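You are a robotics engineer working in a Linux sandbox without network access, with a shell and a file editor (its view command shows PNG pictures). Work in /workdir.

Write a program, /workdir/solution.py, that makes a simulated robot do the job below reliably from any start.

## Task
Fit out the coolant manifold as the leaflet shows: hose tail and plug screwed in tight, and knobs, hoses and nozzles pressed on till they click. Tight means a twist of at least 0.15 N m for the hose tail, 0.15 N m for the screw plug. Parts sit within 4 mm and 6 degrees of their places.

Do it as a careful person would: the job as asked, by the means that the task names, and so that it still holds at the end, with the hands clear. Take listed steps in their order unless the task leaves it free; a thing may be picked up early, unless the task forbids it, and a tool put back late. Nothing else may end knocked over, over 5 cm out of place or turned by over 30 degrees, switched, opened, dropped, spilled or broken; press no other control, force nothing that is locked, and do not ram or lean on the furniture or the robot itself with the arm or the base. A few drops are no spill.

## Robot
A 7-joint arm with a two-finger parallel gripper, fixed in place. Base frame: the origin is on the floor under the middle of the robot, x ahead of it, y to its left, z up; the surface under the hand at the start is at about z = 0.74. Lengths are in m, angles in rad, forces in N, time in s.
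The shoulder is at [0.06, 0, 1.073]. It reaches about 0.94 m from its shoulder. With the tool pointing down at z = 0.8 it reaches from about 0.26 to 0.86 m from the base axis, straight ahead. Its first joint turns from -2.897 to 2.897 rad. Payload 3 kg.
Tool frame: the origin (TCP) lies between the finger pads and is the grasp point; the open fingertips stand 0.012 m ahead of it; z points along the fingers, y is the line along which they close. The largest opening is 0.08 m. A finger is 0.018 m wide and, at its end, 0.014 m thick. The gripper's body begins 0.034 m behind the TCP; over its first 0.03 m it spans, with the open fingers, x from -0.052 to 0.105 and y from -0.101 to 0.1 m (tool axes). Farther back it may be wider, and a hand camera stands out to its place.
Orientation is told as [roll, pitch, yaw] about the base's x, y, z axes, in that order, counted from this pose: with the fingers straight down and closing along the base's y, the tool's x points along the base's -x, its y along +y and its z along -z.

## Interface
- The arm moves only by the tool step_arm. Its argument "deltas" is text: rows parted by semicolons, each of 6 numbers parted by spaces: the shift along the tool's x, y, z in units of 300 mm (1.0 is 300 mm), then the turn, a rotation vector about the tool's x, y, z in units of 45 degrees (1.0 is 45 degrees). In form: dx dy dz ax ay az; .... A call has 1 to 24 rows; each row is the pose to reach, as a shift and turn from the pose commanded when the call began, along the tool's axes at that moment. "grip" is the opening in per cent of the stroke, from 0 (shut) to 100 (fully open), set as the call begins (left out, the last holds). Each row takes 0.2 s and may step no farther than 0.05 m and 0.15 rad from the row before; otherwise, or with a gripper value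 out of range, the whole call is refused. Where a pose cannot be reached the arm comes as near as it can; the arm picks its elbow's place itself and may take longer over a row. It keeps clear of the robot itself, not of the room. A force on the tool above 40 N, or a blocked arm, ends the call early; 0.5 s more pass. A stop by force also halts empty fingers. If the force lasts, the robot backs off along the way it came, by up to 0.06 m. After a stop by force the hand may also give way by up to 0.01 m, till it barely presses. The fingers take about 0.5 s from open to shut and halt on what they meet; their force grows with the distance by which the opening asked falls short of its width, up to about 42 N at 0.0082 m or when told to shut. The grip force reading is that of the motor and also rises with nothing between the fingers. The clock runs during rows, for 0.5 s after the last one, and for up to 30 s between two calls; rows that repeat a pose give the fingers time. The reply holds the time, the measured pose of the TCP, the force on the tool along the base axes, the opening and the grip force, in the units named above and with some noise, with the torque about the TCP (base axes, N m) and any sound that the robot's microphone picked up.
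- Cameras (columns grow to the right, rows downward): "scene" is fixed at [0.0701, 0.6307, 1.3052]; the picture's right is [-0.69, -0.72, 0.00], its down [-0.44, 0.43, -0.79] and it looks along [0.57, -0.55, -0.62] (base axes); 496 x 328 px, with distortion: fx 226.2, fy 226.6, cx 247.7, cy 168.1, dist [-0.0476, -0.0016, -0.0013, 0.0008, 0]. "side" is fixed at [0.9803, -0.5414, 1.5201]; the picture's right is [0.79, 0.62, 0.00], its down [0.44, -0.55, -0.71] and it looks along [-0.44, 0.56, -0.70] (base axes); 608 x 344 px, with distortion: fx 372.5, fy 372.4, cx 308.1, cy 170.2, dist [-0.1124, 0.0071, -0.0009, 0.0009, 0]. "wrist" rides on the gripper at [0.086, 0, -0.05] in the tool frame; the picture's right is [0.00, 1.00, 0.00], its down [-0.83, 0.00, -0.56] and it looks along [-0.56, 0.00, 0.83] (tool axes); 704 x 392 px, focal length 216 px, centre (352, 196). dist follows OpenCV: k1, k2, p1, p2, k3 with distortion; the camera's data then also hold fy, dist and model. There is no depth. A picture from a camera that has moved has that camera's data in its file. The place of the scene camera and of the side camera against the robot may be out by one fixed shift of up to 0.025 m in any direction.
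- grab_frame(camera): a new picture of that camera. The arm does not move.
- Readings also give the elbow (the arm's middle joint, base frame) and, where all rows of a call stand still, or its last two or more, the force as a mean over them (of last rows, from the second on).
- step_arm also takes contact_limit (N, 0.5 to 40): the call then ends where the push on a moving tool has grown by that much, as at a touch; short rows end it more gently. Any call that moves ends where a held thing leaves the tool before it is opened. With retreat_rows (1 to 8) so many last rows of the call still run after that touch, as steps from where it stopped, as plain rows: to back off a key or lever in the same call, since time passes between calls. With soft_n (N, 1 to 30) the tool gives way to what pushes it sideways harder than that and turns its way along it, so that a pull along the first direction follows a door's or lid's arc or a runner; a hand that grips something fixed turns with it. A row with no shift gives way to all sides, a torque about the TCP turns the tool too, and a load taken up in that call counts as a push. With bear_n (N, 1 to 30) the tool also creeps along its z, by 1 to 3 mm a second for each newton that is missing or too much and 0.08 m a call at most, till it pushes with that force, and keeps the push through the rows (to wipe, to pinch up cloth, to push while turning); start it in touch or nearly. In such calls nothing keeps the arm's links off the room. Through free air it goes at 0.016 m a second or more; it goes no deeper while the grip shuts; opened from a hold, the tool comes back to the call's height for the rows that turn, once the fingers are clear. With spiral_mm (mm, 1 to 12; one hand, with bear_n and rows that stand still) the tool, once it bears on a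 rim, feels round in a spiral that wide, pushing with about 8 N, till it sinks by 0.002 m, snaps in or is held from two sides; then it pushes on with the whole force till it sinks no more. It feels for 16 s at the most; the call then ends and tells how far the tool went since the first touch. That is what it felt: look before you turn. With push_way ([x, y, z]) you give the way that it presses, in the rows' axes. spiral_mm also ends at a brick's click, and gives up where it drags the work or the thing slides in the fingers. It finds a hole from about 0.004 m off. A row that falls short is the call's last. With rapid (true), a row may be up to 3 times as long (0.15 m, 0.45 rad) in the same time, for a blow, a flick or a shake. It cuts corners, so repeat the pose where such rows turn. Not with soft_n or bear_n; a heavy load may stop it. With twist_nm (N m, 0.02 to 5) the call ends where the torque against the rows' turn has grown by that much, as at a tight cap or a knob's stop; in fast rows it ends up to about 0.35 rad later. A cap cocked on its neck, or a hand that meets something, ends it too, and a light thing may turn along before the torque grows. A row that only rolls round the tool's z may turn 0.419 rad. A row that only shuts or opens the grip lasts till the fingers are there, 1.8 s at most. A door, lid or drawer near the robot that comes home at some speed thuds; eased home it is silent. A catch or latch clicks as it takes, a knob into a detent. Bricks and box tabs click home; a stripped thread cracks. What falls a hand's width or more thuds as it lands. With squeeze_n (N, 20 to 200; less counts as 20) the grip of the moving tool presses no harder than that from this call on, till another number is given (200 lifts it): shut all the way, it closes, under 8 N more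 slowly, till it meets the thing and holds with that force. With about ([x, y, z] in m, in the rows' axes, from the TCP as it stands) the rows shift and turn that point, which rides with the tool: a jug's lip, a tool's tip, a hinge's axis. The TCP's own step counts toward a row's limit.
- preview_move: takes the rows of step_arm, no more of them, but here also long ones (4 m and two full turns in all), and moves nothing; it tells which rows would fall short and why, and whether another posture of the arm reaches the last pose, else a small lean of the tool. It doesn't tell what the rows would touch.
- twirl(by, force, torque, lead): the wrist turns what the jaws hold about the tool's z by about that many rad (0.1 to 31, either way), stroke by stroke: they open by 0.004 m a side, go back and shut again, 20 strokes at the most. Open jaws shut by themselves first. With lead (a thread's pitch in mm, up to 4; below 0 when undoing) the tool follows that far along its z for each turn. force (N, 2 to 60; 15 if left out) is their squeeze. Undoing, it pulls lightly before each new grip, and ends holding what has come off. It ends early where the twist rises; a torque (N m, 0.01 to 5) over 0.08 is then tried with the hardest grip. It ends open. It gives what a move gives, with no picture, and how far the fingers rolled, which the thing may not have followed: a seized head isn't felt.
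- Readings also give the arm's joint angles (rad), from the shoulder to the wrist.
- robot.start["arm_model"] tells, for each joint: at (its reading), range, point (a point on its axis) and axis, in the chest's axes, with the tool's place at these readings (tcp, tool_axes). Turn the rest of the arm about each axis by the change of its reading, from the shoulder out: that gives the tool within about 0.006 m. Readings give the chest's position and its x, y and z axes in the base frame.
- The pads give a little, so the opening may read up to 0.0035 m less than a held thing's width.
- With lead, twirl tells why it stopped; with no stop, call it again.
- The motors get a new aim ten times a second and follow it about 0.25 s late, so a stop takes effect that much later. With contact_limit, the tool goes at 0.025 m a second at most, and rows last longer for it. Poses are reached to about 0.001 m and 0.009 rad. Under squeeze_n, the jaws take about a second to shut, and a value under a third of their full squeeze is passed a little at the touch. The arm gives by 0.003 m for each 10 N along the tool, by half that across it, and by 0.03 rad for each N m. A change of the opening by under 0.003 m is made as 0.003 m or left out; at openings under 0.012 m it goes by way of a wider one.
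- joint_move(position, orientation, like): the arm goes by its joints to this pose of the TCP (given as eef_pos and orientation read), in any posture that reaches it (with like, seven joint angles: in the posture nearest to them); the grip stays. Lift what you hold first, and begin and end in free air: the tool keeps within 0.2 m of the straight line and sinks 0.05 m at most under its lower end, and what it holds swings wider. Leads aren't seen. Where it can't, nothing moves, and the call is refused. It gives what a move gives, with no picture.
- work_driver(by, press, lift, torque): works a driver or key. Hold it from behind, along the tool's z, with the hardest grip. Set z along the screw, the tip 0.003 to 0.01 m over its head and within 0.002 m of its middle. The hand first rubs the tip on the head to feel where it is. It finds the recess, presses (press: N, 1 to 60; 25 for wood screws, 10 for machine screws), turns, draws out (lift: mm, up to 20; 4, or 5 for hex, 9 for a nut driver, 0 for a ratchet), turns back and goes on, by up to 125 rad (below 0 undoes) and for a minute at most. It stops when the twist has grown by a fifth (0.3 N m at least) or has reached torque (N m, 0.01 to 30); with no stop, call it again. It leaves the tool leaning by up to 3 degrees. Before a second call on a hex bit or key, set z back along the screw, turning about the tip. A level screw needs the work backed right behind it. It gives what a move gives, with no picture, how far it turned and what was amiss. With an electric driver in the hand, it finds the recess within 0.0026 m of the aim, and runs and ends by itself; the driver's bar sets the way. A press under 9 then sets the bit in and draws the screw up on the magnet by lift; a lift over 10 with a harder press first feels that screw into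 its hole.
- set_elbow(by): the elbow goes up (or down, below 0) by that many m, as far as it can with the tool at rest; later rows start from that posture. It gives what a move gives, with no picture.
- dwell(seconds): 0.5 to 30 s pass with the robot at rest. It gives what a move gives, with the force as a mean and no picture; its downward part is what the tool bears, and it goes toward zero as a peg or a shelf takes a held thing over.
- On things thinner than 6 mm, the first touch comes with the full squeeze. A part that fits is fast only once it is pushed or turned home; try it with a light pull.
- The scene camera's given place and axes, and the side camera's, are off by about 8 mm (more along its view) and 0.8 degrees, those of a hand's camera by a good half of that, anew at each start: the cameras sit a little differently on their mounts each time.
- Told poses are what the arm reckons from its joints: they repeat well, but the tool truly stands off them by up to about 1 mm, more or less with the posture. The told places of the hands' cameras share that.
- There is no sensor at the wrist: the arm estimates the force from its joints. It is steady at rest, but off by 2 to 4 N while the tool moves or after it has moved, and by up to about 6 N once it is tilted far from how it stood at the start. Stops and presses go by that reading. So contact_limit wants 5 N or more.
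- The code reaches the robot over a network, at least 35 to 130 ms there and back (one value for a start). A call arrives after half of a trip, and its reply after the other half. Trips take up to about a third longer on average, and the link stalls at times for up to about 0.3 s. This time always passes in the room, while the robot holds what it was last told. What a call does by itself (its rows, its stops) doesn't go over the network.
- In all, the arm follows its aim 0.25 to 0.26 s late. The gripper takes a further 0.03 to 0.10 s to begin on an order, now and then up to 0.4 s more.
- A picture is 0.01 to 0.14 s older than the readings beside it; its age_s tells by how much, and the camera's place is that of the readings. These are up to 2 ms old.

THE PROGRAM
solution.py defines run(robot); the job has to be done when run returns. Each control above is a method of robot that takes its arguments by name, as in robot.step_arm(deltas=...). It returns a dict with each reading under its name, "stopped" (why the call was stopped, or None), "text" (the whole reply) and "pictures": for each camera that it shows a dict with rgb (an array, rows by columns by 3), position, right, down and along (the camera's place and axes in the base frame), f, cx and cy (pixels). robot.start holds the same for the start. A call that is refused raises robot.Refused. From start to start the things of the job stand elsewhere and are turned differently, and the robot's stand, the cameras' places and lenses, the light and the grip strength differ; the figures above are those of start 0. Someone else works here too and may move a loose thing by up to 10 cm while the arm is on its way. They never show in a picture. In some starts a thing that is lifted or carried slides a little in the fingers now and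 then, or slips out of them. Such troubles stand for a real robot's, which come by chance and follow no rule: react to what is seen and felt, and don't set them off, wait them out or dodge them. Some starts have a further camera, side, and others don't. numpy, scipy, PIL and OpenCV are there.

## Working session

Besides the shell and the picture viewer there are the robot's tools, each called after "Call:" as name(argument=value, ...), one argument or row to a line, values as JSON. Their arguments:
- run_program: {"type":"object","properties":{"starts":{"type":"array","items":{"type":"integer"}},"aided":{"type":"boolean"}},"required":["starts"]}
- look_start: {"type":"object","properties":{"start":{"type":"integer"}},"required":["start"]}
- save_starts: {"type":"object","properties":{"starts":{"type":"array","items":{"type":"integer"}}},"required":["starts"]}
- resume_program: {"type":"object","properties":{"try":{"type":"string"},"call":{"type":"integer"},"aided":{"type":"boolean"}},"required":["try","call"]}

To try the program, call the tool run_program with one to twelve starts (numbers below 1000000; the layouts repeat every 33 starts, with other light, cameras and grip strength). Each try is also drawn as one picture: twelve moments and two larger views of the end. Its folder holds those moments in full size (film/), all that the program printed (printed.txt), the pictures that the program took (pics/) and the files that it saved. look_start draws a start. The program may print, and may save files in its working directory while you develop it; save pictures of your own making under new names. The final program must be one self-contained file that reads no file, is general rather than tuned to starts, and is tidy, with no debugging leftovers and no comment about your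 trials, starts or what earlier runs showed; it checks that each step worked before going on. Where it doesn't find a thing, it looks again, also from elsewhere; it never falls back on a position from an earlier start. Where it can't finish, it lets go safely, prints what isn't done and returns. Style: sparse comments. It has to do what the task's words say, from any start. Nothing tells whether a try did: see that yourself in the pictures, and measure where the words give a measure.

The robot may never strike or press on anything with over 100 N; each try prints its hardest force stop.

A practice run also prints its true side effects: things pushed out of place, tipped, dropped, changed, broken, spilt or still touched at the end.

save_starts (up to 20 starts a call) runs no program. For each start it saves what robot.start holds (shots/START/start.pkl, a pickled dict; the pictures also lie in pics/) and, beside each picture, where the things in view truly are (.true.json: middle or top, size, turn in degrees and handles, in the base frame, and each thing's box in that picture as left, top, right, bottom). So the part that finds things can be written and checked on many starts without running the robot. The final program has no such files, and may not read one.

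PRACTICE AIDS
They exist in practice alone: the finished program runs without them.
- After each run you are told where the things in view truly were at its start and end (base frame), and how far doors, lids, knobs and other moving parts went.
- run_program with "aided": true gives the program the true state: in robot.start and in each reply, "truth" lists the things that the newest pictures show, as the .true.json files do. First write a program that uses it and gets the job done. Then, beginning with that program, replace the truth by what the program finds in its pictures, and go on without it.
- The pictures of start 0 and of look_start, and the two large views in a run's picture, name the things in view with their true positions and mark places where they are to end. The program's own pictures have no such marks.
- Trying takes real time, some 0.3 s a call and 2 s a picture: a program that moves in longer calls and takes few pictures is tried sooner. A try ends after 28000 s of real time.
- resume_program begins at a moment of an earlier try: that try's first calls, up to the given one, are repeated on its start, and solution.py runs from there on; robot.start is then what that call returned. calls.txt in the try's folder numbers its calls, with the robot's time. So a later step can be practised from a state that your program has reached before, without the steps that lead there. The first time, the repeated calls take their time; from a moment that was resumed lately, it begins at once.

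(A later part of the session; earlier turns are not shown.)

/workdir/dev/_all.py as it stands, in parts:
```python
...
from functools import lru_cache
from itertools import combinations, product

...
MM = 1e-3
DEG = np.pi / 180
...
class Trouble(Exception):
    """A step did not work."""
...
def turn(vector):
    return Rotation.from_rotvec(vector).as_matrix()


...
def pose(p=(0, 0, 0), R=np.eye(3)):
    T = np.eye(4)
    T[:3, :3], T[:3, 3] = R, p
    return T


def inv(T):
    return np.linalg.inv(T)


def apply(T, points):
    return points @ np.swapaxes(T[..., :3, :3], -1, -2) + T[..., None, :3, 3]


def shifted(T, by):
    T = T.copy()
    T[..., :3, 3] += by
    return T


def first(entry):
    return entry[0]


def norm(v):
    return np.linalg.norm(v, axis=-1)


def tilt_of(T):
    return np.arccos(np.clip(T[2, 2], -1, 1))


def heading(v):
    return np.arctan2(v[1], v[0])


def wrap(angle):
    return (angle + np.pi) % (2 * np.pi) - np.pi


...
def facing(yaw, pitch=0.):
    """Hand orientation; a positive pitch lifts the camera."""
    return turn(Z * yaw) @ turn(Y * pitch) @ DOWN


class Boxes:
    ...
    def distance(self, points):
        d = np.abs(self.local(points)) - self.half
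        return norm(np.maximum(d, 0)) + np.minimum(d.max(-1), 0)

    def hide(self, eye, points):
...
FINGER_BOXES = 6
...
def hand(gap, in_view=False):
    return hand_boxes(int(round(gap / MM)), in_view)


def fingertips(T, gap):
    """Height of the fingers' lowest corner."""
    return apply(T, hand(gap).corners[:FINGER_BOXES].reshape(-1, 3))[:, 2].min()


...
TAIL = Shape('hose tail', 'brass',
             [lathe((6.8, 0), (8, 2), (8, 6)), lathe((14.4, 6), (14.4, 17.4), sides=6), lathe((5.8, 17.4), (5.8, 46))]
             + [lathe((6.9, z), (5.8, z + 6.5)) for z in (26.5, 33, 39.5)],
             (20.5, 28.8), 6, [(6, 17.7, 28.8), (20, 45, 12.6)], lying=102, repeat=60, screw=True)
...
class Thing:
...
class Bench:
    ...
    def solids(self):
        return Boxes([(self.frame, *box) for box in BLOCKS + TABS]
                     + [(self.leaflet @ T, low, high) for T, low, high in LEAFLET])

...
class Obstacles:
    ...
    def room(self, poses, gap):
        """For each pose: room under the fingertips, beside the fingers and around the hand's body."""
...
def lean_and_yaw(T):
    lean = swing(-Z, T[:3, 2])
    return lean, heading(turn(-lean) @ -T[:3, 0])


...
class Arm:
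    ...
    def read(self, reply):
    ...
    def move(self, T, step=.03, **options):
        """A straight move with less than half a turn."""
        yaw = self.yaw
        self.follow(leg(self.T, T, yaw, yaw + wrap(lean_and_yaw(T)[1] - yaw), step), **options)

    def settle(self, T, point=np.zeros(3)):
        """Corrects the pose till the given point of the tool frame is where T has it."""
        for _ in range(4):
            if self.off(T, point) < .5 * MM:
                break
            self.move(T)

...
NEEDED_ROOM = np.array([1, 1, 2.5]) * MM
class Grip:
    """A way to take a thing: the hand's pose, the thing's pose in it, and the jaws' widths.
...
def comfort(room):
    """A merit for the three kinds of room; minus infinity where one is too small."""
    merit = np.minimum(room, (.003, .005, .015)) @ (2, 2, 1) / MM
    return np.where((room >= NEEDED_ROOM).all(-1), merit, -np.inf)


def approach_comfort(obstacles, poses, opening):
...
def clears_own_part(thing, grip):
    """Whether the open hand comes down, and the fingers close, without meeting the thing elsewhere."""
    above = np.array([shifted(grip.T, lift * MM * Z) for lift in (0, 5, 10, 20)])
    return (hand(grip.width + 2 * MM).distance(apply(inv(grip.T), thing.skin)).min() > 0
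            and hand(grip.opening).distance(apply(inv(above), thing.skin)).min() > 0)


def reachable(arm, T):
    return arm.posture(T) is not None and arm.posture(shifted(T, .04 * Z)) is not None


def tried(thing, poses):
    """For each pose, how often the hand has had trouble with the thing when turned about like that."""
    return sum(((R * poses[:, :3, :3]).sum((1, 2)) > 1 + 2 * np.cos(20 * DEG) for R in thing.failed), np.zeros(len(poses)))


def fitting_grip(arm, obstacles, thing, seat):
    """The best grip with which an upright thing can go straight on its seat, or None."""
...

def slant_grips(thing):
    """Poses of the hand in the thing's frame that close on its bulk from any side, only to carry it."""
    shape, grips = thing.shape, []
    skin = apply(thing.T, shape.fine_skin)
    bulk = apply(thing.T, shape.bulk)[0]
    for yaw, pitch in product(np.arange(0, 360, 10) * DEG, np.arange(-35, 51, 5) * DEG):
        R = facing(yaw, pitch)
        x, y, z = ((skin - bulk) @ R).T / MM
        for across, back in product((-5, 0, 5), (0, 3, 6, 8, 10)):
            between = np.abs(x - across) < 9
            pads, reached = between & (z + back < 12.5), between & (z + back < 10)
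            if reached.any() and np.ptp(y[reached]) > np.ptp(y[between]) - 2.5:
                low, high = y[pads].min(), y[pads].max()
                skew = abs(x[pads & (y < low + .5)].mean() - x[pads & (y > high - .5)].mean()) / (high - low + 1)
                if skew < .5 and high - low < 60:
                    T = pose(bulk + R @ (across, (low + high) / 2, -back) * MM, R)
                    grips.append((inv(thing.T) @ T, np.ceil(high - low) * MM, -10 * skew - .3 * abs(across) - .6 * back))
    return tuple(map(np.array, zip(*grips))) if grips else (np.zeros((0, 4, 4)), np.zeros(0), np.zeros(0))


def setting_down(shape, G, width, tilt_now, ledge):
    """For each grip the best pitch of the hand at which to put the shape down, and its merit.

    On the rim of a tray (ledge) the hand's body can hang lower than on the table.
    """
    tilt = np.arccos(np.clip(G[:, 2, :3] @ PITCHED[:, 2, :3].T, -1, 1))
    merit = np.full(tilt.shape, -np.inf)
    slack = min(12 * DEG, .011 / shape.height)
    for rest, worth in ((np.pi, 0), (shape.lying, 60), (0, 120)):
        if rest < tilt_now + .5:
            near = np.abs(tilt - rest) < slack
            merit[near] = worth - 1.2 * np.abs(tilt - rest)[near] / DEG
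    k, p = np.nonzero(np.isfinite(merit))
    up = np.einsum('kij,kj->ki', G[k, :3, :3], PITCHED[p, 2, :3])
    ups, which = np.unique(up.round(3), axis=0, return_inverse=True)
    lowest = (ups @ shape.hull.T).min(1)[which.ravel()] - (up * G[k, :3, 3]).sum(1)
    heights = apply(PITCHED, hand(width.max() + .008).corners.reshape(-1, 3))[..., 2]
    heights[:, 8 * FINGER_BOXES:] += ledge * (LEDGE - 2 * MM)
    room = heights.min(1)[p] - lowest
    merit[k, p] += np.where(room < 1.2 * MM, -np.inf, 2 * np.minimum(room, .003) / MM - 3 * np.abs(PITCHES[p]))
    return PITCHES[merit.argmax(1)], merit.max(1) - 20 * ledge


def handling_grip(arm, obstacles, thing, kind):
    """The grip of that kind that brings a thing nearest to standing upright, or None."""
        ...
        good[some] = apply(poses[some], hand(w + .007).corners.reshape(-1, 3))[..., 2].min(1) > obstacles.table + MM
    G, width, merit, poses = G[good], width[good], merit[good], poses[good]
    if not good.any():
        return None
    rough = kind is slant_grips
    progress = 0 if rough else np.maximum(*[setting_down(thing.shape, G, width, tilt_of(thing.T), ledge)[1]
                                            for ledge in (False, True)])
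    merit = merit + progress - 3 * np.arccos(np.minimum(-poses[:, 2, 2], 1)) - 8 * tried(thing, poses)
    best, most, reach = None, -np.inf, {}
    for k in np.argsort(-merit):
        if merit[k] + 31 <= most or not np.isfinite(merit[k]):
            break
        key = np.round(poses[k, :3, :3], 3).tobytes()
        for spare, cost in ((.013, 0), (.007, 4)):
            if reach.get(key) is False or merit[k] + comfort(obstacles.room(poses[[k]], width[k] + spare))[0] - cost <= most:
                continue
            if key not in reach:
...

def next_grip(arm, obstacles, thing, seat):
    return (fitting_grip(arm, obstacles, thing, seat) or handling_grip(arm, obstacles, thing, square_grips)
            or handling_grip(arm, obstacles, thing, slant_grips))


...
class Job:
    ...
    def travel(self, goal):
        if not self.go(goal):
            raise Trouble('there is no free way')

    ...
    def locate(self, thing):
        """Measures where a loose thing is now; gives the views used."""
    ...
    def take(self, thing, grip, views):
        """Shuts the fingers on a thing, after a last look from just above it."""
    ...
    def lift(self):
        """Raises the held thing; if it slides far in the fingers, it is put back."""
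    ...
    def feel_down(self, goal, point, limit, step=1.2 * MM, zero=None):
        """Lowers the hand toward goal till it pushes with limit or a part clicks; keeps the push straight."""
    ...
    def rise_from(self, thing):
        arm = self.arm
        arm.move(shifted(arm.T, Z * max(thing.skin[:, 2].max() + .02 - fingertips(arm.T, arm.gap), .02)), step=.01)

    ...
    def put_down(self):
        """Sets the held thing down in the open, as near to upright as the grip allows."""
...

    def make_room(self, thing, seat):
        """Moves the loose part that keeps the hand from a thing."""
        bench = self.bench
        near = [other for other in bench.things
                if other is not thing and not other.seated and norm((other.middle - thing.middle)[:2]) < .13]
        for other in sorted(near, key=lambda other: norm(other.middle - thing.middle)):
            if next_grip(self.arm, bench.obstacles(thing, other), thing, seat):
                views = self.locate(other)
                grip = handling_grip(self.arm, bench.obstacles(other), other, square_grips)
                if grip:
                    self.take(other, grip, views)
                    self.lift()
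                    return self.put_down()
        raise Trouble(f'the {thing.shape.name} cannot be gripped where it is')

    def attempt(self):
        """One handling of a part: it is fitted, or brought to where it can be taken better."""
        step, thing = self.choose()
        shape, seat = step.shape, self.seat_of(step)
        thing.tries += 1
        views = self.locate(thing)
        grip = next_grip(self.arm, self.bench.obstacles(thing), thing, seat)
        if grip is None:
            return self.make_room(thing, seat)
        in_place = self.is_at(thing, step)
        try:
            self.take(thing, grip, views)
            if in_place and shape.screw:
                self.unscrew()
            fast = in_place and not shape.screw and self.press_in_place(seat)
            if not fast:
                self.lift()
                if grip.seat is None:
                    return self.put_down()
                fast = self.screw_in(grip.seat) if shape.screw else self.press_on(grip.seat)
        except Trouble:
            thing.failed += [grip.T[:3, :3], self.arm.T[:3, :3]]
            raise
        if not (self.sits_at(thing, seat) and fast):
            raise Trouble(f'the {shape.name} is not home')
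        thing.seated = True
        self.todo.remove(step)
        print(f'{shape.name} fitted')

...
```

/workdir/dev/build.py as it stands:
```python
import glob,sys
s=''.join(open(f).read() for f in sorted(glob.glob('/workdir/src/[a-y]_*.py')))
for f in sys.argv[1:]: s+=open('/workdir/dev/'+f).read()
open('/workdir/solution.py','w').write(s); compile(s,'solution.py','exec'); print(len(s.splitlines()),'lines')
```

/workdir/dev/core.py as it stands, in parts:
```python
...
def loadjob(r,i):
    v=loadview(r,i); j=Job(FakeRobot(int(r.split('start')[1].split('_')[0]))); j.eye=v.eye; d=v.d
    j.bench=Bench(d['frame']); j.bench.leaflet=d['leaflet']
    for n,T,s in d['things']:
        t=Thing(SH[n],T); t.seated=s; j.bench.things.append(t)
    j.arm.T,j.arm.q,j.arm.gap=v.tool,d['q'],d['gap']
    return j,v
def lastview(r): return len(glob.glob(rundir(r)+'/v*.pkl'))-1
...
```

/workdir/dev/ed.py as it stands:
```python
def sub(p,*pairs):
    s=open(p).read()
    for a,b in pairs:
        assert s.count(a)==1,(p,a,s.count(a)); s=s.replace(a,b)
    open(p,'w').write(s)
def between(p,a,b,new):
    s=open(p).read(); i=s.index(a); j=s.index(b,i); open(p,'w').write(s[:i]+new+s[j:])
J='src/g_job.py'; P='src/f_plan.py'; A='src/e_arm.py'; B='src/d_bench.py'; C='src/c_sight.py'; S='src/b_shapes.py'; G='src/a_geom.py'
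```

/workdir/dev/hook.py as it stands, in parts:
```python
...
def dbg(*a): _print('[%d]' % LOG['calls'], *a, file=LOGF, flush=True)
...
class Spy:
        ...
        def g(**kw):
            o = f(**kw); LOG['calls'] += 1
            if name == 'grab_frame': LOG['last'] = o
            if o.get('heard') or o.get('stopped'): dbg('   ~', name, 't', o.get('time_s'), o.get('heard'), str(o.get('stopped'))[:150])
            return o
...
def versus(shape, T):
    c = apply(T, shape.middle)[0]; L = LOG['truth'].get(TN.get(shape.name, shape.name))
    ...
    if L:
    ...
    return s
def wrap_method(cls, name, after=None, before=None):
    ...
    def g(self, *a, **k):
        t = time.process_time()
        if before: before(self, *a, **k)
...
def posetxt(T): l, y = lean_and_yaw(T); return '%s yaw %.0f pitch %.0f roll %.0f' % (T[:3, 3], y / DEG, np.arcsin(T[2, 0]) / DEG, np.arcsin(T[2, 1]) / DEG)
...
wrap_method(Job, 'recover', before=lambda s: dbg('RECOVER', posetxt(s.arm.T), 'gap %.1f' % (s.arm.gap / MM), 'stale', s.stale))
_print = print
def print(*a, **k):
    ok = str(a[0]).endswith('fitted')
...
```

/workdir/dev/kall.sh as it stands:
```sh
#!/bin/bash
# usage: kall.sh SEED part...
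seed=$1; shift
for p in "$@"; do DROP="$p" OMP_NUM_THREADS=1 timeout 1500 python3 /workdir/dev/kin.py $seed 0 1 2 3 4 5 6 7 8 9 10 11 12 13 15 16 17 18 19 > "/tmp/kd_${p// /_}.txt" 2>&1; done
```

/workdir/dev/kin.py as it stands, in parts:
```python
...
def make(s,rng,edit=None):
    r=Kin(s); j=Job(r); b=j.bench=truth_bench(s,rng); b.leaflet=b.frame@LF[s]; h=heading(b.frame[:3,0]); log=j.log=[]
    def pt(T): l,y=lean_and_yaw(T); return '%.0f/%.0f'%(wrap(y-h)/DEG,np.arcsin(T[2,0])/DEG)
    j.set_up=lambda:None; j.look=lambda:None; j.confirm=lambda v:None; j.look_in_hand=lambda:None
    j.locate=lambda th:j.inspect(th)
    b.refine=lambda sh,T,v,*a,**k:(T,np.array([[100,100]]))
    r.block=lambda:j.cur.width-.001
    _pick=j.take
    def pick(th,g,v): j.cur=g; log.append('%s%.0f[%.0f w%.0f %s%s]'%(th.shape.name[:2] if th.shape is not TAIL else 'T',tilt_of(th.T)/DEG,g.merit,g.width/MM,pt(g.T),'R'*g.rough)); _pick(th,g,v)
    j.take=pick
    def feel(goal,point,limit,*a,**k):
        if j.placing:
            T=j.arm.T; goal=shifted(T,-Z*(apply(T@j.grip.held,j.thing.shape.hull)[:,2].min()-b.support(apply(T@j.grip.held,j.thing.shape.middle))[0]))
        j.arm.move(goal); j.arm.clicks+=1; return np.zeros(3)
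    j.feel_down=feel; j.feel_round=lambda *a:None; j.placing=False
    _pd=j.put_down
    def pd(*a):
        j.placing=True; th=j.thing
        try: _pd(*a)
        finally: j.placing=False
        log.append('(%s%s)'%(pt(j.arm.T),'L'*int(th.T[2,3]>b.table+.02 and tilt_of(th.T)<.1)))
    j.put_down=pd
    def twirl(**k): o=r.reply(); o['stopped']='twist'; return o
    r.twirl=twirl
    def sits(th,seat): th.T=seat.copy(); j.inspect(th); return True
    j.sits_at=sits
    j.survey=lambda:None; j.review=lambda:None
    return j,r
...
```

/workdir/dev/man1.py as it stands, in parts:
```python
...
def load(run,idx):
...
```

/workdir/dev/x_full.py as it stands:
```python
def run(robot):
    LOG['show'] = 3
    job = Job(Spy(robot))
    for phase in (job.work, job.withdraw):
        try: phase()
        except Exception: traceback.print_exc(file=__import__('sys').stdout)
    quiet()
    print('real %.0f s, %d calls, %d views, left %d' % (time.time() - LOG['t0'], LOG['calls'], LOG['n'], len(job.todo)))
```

```bash
cd /workdir; pkill -f kall.sh; pkill -f kin.py; for f in /tmp/kd_*.txt; do echo $f $(grep -c 'left 0' $f) of $(grep -c left $f); grep -v 'left 0' $f | cut -c1-200; done; python3 - <<'E'
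exec(open('dev/ed.py').read())
between(P,'def slant_grips(thing):','def setting_down(','''def slant_grips(thing):
    """Poses of the hand in the thing's frame that close on its bulk from any side, only to carry it."""
    return slants(thing.shape, tuple(thing.T[:3, :3].ravel()))


@lru_cache(8)
def slants(shape, rotation):
    own, grips = pose(R=np.reshape(rotation, (3, 3))), []
    skin = apply(own, shape.fine_skin[norm(shape.fine_skin - shape.bulk) < .05] - shape.bulk)
    for yaw, pitch in product(np.arange(0, 360, 10) * DEG, np.arange(-35, 51, 5) * DEG):
        R = facing(yaw, pitch)
        local = skin @ R / MM
        for across in (-5, 0, 5):
            x, y, z = local[np.abs(local[:, 0] - across) < 9].T
            for back in (0, 3, 6, 8, 10):
                pads, reached = z + back < 12.5, z + back < 10
                if reached.any() and np.ptp(y[reached]) > np.ptp(y) - 2.5:
                    low, high = y[pads].min(), y[pads].max()
                    skew = abs(x[pads & (y < low + .5)].mean() - x[pads & (y > high - .5)].mean()) / (high - low + 1)
                    if skew < .5 and high - low < 60:
                        T = pose(shape.bulk) @ own.T @ pose(R @ (across, (low + high) / 2, -back) * MM, R)
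                        grips.append((T, np.ceil(high - low) * MM, -10 * skew - .3 * abs(across) - .6 * back))
    return tuple(map(np.array, zip(*grips))) if grips else (np.zeros((0, 4, 4)), np.zeros(0), np.zeros(0))


''')
sub(P,('''def next_grip(arm, obstacles, thing, seat):
    return (fitting_grip(arm, obstacles, thing, seat) or handling_grip(arm, obstacles, thing, square_grips)
            or handling_grip(arm, obstacles, thing, slant_grips))
''','''def any_grip(arm, obstacles, thing):
    return handling_grip(arm, obstacles, thing, square_grips) or handling_grip(arm, obstacles, thing, slant_grips)


def next_grip(arm, obstacles, thing, seat):
    return fitting_grip(arm, obstacles, thing, seat) or any_grip(arm, obstacles, thing)


def presses(arm, obstacles, thing):
    """Poses of the shut hand with its fingertips on top of a thing, the best first."""
    skin, bulk = apply(thing.T, thing.shape.fine_skin), apply(thing.T, thing.shape.bulk)[0]
    top = np.r_[bulk[:2], skin[norm((skin - bulk)[:, :2]) < .008, 2].max()]
    poses = []
    for yaw, pitch, roll in product(range(0, 360, 10), range(-35, 46, 10), (0, -15, 15, -28, 28)):
        R = facing(yaw * DEG, pitch * DEG) @ turn(X * roll * DEG)
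        tips = hand(0).corners[:FINGER_BOXES].reshape(-1, 3) @ R.T
        poses.append(pose(top - tips[tips[:, 2] < tips[:, 2].min() + 2 * MM].mean(0), R))
    poses = np.array(poses)
    merit = approach_comfort(obstacles, shifted(poses, -2 * MM * Z), 0) - 20 * np.abs(poses[:, 2, 1]) - 8 * poses[:, 2, 2] - 8 * tried(thing, poses)
    usable = (poses[k] for k in np.argsort(-merit) if np.isfinite(merit[k]) and reachable(arm, poses[k]))
    return np.array(list(islice(usable, 200))).reshape(-1, 4, 4)


def plan_drag(arm, bench, thing):
    """A pose that presses on a thing, and a shift that takes the thing to where there is more room."""
    obstacles, options = bench.obstacles(thing), []
    poses = presses(arm, obstacles, thing)

    def gaps(shift):
        skin = thing.skin + shift + 3 * MM * Z
        return np.array([obstacles.solids.distance(skin).min(), obstacles.tree.query(skin)[0].min()])

    for angle, length in product(np.arange(16) * np.pi / 8, (.025, .05, .08)):
        shift = length * turn(Z * angle) @ X
        x, y, _ = apply(inv(bench.frame), thing.middle + shift)[0]
        way = np.linspace(0, 1, 7)[1:, None] * shift
        if x > -.25 and abs(y) < .52 and all((gaps(part) > np.minimum(gaps(0), 2 * MM) - 1.5 * MM).all() for part in way):
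            T = next((T for T in poses if np.isfinite(comfort(obstacles.room(pose() + shifted(np.array([T] * 6), way - 2 * MM * Z) - pose(), 0))).all()
                      and reachable(arm, shifted(T, shift))), None)
            if T is not None:
                grip = any_grip(arm, obstacles, Thing(thing.shape, shifted(thing.T, shift)))
                merit = 100 + min(grip.merit, 40) if grip else 0
                options.append((merit + 300 * min(gaps(shift).min(), .04) - 100 * x, T, shift))
    if not options:
        raise Trouble(f'the {thing.shape.name} cannot be gripped where it is')
    return max(options, key=first)[1:]
'''))
sub(P,('pose() + shifted(np.array([T] * 6), way - 2 * MM * Z) - pose()','shifted(np.array([T] * 6), way - 2 * MM * Z)'),("- 8 * poses[:, 2, 2]","- 12 * poses[:, 2, 2]"))
sub(G,('combinations, product','combinations, islice, product'))
between(J,'    def make_room(self','    def attempt(self','''    def drag(self, thing):
        """Slides a thing that cannot be gripped by pressing on it with the shut fingers."""
        arm = self.arm
        T, shift = plan_drag(arm, self.bench, thing)
        thing.failed.append(T[:3, :3])
        arm.grip(0)
        self.travel(shifted(T, Z * (thing.skin[:, 2].max() + .018 - fingertips(T, 0))))
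        arm.move(shifted(T, .005 * Z), step=.005, contact_limit=9)
        arm.settle(shifted(T, .005 * Z))
        self.stale = True
        self.feel_down(shifted(T, -.004 * Z), np.zeros(3), 5)
        arm.move(shifted(arm.T, shift), step=.004)
        self.rise_from(thing)

    def make_room(self, thing, seat):
        """Moves the loose part that keeps the hand from a thing, or else the thing itself."""
        arm, bench = self.arm, self.bench
        near = [other for other in bench.things
                if other is not thing and not other.seated and norm((other.middle - thing.middle)[:2]) < .13]
        for other in sorted(near, key=lambda other: norm(other.middle - thing.middle))[:3]:
            if next_grip(arm, bench.obstacles(thing, other), thing, seat):
                views = self.locate(other)
                grip = any_grip(arm, bench.obstacles(other), other)
                if grip:
                    self.take(other, grip, views)
                    self.lift()
                    return self.put_down()
                if tilt_of(thing.T) < .1:
                    return self.drag(other)
        self.drag(thing)

''')
sub('dev/kin.py',("    j.survey=lambda:None;","""    import core
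    def drag(th):
        t0=time.time(); T,sh=core.plan_drag(j.arm,b,th); log.append('R-drag %s %s roll %.0f %.0fs'%((sh@b.frame[:3,:3]/MM)[:2].round(),pt(T),np.arcsin(T[2,1])/DEG,time.time()-t0))
        j.arm.grip(0); r.gap=j.arm.gap=0; j.travel(shifted(T,Z*(th.skin[:,2].max()+.018-fingertips(T,0)))); j.arm.move(T); j.arm.move(shifted(T,sh),step=.004); th.T=shifted(th.T,sh); j.rise_from(th)
    j.drag=drag
    j.survey=lambda:None;"""),("r.block=lambda:j.cur.width-.001","r.block=lambda:j.cur.width-.001 if hasattr(j,'cur') else 0"))
E
cat > /tmp/t4.py <<'E'
import sys; sys.path.insert(0,'/workdir/dev')
from core import *
LF=pickle.load(open('/workdir/dev/leaflets.pkl','rb'))
j,v=loadjob('008_start14',lastview('008_start14')); b=j.bench; arm=j.arm
F=b.frame; h=heading(F[:3,0]); b.leaflet=F@LF[14]
th=[t for t in b.things if t.shape is TAIL][0]
def pt(T): l,y=lean_and_yaw(T); return '%.0f/%.0f/%.0f'%(wrap(y-h)/DEG,np.arcsin(T[2,0])/DEG,np.arcsin(T[2,1])/DEG)
t0=time.time(); P=presses(arm,b.obstacles(th),th); print(len(P),[pt(T) for T in P[:30]],time.time()-t0)
for k in range(3):
    t0=time.time(); T,sh=plan_drag(arm,b,th); print(pt(T),sh@F[:3,:3],time.time()-t0)
    th.T=shifted(th.T,sh); g=any_grip(arm,b.obstacles(th),th); print(g and (pt(g.T),g.merit,g.width))
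    if g: break
E
OMP_NUM_THREADS=1 python3 /tmp/t4.py
```

```text
/tmp/kd_long.txt 18 of 19
16 left 1 calls 77 short 0 453s T@[106. 271.] ['the long hose cannot be gripped where it is']
/tmp/kd_med.txt 15 of 15
/tmp/kd_short.txt 15 of 15
3 ['22/-25/-14', '12/-25/-14', '-150/35/12'] 2.9633877277374268
22/-25/-14 [0.    0.025 0.   ] 137.0158326625824
('-155/35/0', np.float64(5.6087882683801595), np.float64(0.03))
```

```bash
cd /workdir; cat >> /tmp/t4.py <<'E'
E
sed -i 's/^for k in range(3):/import cProfile,pstats,core\n_a=core.any_grip\ndef ag(a,o,t):\n    t0=time.time(); g=_a(a,o,t); print(((t.middle-th.middle)@F[:3,:3]\/MM).round(),g and (pt(g.T),round(g.merit),g.width),"%.1f"%(time.time()-t0)); return g\ncore.any_grip=ag\npr=cProfile.Profile(); pr.enable()\nfor k in range(1):/' /tmp/t4.py; echo 'pr.disable(); pstats.Stats(pr).sort_stats("cumtime").print_stats(14)' >> /tmp/t4.py; OMP_NUM_THREADS=1 python3 /tmp/t4.py | cut -c1-150
```

```text
3 ['22/-25/-14', '12/-25/-14', '-150/35/12'] 2.965956687927246
[ 0. 25.  0.] ('-155/35/0', 6, np.float64(0.03)) 19.5
[-10.  23.   0.] None 18.6
[-19.  46.   0.] None 19.3
[-18.  18.   0.] None 18.1
[-18. -18.   0.] None 19.7
[-10. -23.   0.] None 16.7
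[-19. -46.   0.] None 17.5
22/-25/-14 [0.    0.025 0.   ] 133.54641914367676
('-155/35/0', np.float64(5.6087882683801595), np.float64(0.03))
         12516749 function calls (12516725 primitive calls) in 151.990 seconds

   Ordered by: cumulative time
   List reduced from 263 to 14 due to restriction <14>

   ncalls  tottime  percall  cumtime  percall filename:lineno(function)
        8    0.000    0.000  147.856   18.482 /workdir/dev/_all.py:1159(any_grip)
       16    2.050    0.128  147.856    9.241 /workdir/dev/_all.py:1127(handling_grip)
    94682   20.097    0.000  142.258    0.002 /workdir/dev/_all.py:804(room)
        1    0.003    0.003  133.546  133.546 /workdir/dev/_all.py:1182(plan_drag)
        7    0.000    0.000  129.422   18.489 /tmp/t4.py:11(ag)
   192563    9.646    0.000   98.562    0.001 /workdir/dev/_all.py:100(distance)
  1256348   88.231    0.000   88.231    0.000 {method 'reduce' of 'numpy.ufunc' objects}
   202557    0.305    0.000   54.305    0.000 {method 'max' of 'numpy.ndarray' objects}
   195767    0.559    0.000   27.651    0.000 /workdir/dev/_all.py:59(norm)
    94682    1.427    0.000   16.872    0.000 /workdir/dev/_all.py:799(height_over)
   192381    0.293    0.000    9.470    0.000 {method 'all' of 'numpy.ndarray' objects}
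```

```bash
cd /workdir; python3 - <<'E'
exec(open('dev/ed.py').read())
sub(G,('''        d = np.abs(self.local(points)) - self.half
        return norm(np.maximum(d, 0)) + np.minimum(d.max(-1), 0)
''','''        x, y, z = np.moveaxis(np.abs(self.local(points)) - self.half, -1, 0)
        outside = np.sqrt(np.maximum(x, 0) ** 2 + np.maximum(y, 0) ** 2 + np.maximum(z, 0) ** 2)
        return outside + np.minimum(np.maximum(np.maximum(x, y), z), 0)
'''))
between(P,'    best, most, reach = None','\n\ndef any_grip','''    best, most, reach, hopeless = None, -np.inf, {}, set()
    for k in np.argsort(-merit):
        if merit[k] + 31 <= most or not np.isfinite(merit[k]):
            break
        key = np.round(poses[k, :3, :3] + 2, 3).tobytes()
        for spare, cost in ((.013, 0), (.007, 4)):
            if key in hopeless:
                break
            room = obstacles.room(poses[[k]], width[k] + spare)[0]
            if room[2] < -.015 and rough:
                hopeless.add(key)
            if room[2] < NEEDED_ROOM[2]:
                break
            if merit[k] + comfort(room) - cost <= most:
                continue
            if key not in reach:
                reach[key] = reachable(arm, poses[k])
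            total = merit[k] + approach_comfort(obstacles, poses[[k]], width[k] + spare)[0] - cost
            grip = Grip(poses[k], inv(G[k]), width[k], width[k] + spare, total, rough)
            if not reach[key]:
                hopeless.add(key)
            elif total > most and clears_own_part(thing, grip):
                most, best = total, grip
    return best
''')
E
OMP_NUM_THREADS=1 python3 /tmp/t4.py | cut -c1-150 | head -24
```

```text
3 ['22/-25/-14', '12/-25/-14', '-150/35/12'] 1.4508237838745117
[ 0. 25.  0.] ('-155/35/0', 6, np.float64(0.03)) 4.6
[-10.  23.   0.] None 4.6
[-19.  46.   0.] None 3.9
[-18.  18.   0.] None 4.8
[-18. -18.   0.] None 6.5
[-10. -23.   0.] None 6.8
[-19. -46.   0.] None 7.9
22/-25/-14 [0.    0.025 0.   ] 41.52075266838074
('-155/35/0', np.float64(5.6087882683801595), np.float64(0.03))
         8319991 function calls (8319967 primitive calls) in 45.544 seconds

   Ordered by: cumulative time
   List reduced from 263 to 14 due to restriction <14>

   ncalls  tottime  percall  cumtime  percall filename:lineno(function)
        8    0.000    0.000   43.276    5.410 /workdir/dev/_all.py:1169(any_grip)
       16    1.422    0.089   43.276    2.705 /workdir/dev/_all.py:1128(handling_grip)
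        1    0.002    0.002   41.520   41.520 /workdir/dev/_all.py:1192(plan_drag)
        7    0.000    0.000   39.264    5.609 /tmp/t4.py:11(ag)
    48939   10.494    0.000   39.047    0.001 /workdir/dev/_all.py:805(room)
   101077    9.857    0.000   16.050    0.000 /workdir/dev/_all.py:100(distance)
   477917    7.119    0.000    7.119    0.000 {method 'reduce' of 'numpy.ufunc' objects}
    48939    0.758    0.000    6.436    0.000 /workdir/dev/_all.py:800(height_over)
```

```bash
cd /workdir; python3 - <<'E'
exec(open('dev/ed.py').read())
between(P,'def presses(arm','XXXX' if 0 else '    return max(options, key=first)[1:]\n','''def presses(arm, obstacles, thing):
    """Poses of the shut hand with its fingertips on top of a thing, the best first."""
    skin, bulk = apply(thing.T, thing.shape.fine_skin), apply(thing.T, thing.shape.bulk)[0]
    top = np.r_[bulk[:2], skin[norm((skin - bulk)[:, :2]) < .008, 2].max()]
    poses = []
    for yaw, pitch, roll in product(range(0, 360, 10), range(-35, 46, 10), (0, -15, 15, -28, 28)):
        R = facing(yaw * DEG, pitch * DEG) @ turn(X * roll * DEG)
        tips = hand(0).corners[:FINGER_BOXES].reshape(-1, 3) @ R.T
        poses.append(pose(top - tips[tips[:, 2] < tips[:, 2].min() + 2 * MM].mean(0), R))
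    poses = np.array(poses)
    merit = approach_comfort(obstacles, shifted(poses, -2 * MM * Z), 0) - 8 * tried(thing, poses)
    merit -= 20 * np.abs(poses[:, 2, 1]) + 12 * poses[:, 2, 2]
    return list(islice((poses[k] for k in np.argsort(-merit) if np.isfinite(merit[k]) and reachable(arm, poses[k])), 60))


def plan_drag(arm, bench, thing):
    """A pose that presses on a thing, and a shift that takes the thing to where it can be gripped."""
    obstacles = bench.obstacles(thing)
    poses, shifts, options = presses(arm, obstacles, thing), [], []

    def gaps(shift):
        skin = thing.skin + shift + 3 * MM * Z
        return np.array([obstacles.solids.distance(skin).min(), obstacles.tree.query(skin)[0].min()])

    def passes(T, way):
        room = obstacles.room(shifted(np.array([T] * len(way)), way - 2 * MM * Z), 0)
        return np.isfinite(comfort(room)).all() and reachable(arm, shifted(T, way[-1]))

    for angle, length in product(np.arange(16) * np.pi / 8, (.025, .05, .08)):
        way = np.linspace(0, length, 7)[1:, None] * (turn(Z * angle) @ X)
        x, y, _ = apply(inv(bench.frame), thing.middle + way[-1])[0]
        if x > -.25 and abs(y) < .52 and all((gaps(shift) > np.minimum(gaps(0), 2 * MM) - 1.5 * MM).all() for shift in way):
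            shifts.append((300 * min(gaps(way[-1]).min(), .04) - 100 * x, way))
    for openness, way in sorted(shifts, key=first, reverse=True):
        T = next((T for T in poses if passes(T, way)), None)
        if T is not None:
            grip = any_grip(arm, obstacles, Thing(thing.shape, shifted(thing.T, way[-1])))
            options.append((openness + (100 + grip.merit if grip else 0), T, way[-1]))
            if (grip and grip.merit > 18) or len(options) > 13:
                break
    if not options:
        raise Trouble(f'the {thing.shape.name} cannot be gripped where it is')
''')
sub('dev/hook.py',("_print = print\n","""_plan_drag = plan_drag
def plan_drag(arm, bench, thing):
    t = time.process_time(); T, sh = _plan_drag(arm, bench, thing); dbg('DRAG', versus(thing.shape, thing.T), posetxt(T), 'shift', (sh / MM).round(), 'cpu %.0f' % (time.process_time() - t)); return T, sh
wrap_method(Job, 'drag', lambda s, r, t, th: dbg('  dragged', posetxt(s.arm.T)))
wrap_method(Arm, 'rearrange', lambda s, r, t, T: dbg('  REARRANGED', s.q))
_print = print
"""))
E
export OMP_NUM_THREADS=1; (DROP=long timeout 500 python3 dev/kin.py 100 16 1 &); DROP=short timeout 500 python3 dev/kin.py 100 16 1;  timeout 400 python3 dev/kin.py 0 14; python3 dev/build.py hook.py x_full.py x_drop.py
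```

```text
16 left 0 calls 71 short 0 47s T@[106. 271.] R-drag [ -0. -80.] -19/15 roll 27 23s sh90[13 w58 -35/-5R] (30/-5) sh90[162 w24 157/-20] (90/70) sh0[34 w24 -75/0] []
16 left 0 calls 64 short 0 47s T@[106. 271.] R-drag [ -0. -50.] -25/-5 roll 0 31s lo90[21 w60 145/15R] (-0/15) lo90[161 w24 127/35] (60/-55) lo0[34 w24 60/0] []
1 left 0 calls 56 short 0 9s T@[ 111. -165.] lo90[22 w56 35/-10R] (30/-10) lo90[161 w24 81/35] (60/-55) lo0[34 w24 60/0] []
1 left 0 calls 57 short 0 11s T@[ 111. -165.] sh90[22 w57 35/-10R] (30/-10) sh90[161 w24 81/40] (66/-50) sh0[34 w24 66/0] []
14 left 0 calls 309 short 0 85s R-drag [-18.  18.] 22/-25 roll -14 42s T102[11 w38 5/-20R] T102[152 w13 77/-27] T0[32 w29 -83/0] R-drag [-74. -31.] -20/-35 roll 12 4s pl180[76 w26 -165/50] pl90[145 w26 42/45] pl0[32 w26 -93/-0] []
2029 lines
```

Call:
run_program(
  starts=[14,33],
  aided=true,
)

```text
start 14: the program ran to its end; ended at 5776 s after 2594 calls; force stops 9, the hardest at 49 N; side effects: none; picture: runs/020_start14/film.png
truly, at the start (base frame, m): hose tail middle [0.872, 0.297, 0.751], turned 31.0 degrees; screw plug middle [0.924, 0.129, 0.749], turned 169.0 degrees; tap knob middle [0.745, 0.249, 0.773], turned -60.0 degrees; tap knob middle [0.764, 0.197, 0.773], turned -45.0 degrees; tap knob middle [0.834, 0.228, 0.773], turned -31.0 degrees; short hose middle [0.439, 0.63, 0.8], turned -45.0 degrees; medium hose middle [0.347, 0.722, 0.82], turned -45.0 degrees; long hose middle [0.393, 0.676, 0.84], turned -45.0 degrees; round nozzle middle [0.386, 0.577, 0.787], turned -45.0 degrees; flat nozzle middle [0.34, 0.623, 0.789], turned -45.0 degrees; bent nozzle middle [0.299, 0.664, 0.786], turned -45.0 degrees
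truly, at the end (base frame, m): hose tail middle [0.511, 0.237, 0.751], turned 173.0 degrees; screw plug middle [0.648, 0.353, 0.781], turned 11.0 degrees; tap knob middle [0.395, 0.325, 0.749], turned 107.0 degrees; tap knob middle [0.518, 0.454, 0.789], turned -60.0 degrees; tap knob middle [0.722, 0.353, 0.749], turned -83.0 degrees; short hose middle [0.547, 0.483, 0.816], turned 6.0 degrees; medium hose middle [0.586, 0.444, 0.836], turned 18.0 degrees; long hose middle [0.624, 0.405, 0.856], turned 23.0 degrees; round nozzle middle [0.547, 0.483, 0.863], turned 1.0 degrees; flat nozzle middle [0.586, 0.444, 0.905], turned 135.0 degrees; bent nozzle middle [0.63, 0.4, 0.942], turned -45.0 degrees; leaflet middle [0.738, 0.56, 0.873], turned -52.0 degrees
[411] SKIP ['hose tail']
[828] SKIP ['plug']
[1270] SKIP ['knob', 'knob']
[2594] real 4296 s, 2594 calls, 506 views, left 0

start 33: the program ran to its end; ended at 4368 s after 2214 calls; force stops 1, the hardest at 49 N; side effects: none; picture: runs/020_start33/film.png
truly, at the start (base frame, m): hose tail middle [0.774, -0.011, 0.751], turned -126.0 degrees; screw plug middle [0.559, -0.414, 0.749], turned 88.0 degrees; tap knob middle [0.655, -0.25, 0.773], turned -91.0 degrees; tap knob middle [0.681, -0.331, 0.773], turned -89.0 degrees; tap knob middle [0.631, -0.365, 0.773], turned -90.0 degrees; short hose middle [0.705, 0.235, 0.8], turned -90.0 degrees; medium hose middle [0.705, 0.365, 0.82], turned -90.0 degrees; long hose middle [0.705, 0.3, 0.84], turned -90.0 degrees; round nozzle middle [0.66, 0.242, 0.787], turned -101.0 degrees; flat nozzle middle [0.631, 0.3, 0.789], turned -90.0 degrees; bent nozzle middle [0.631, 0.358, 0.786], turned -90.0 degrees
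truly, at the end (base frame, m): hose tail middle [0.658, 0.112, 0.789], turned -128.0 degrees; screw plug middle [0.658, -0.112, 0.775], turned -147.0 degrees; tap knob middle [0.637, 0.055, 0.789], turned -31.0 degrees; tap knob middle [0.637, -0.055, 0.789], turned -69.0 degrees; tap knob middle [0.637, 0.0, 0.789], turned 60.0 degrees; short hose middle [0.678, 0.055, 0.816], turned -133.0 degrees; medium hose middle [0.678, 0.0, 0.836], turned -133.0 degrees; long hose middle [0.678, -0.055, 0.856], turned -73.0 degrees; round nozzle middle [0.678, 0.055, 0.863], turned -134.0 degrees; flat nozzle middle [0.678, 0.0, 0.905], turned 90.0 degrees; bent nozzle middle [0.678, -0.062, 0.942], turned -90.0 degrees
[2214] real 3070 s, 2214 calls, 405 views, left 0
```

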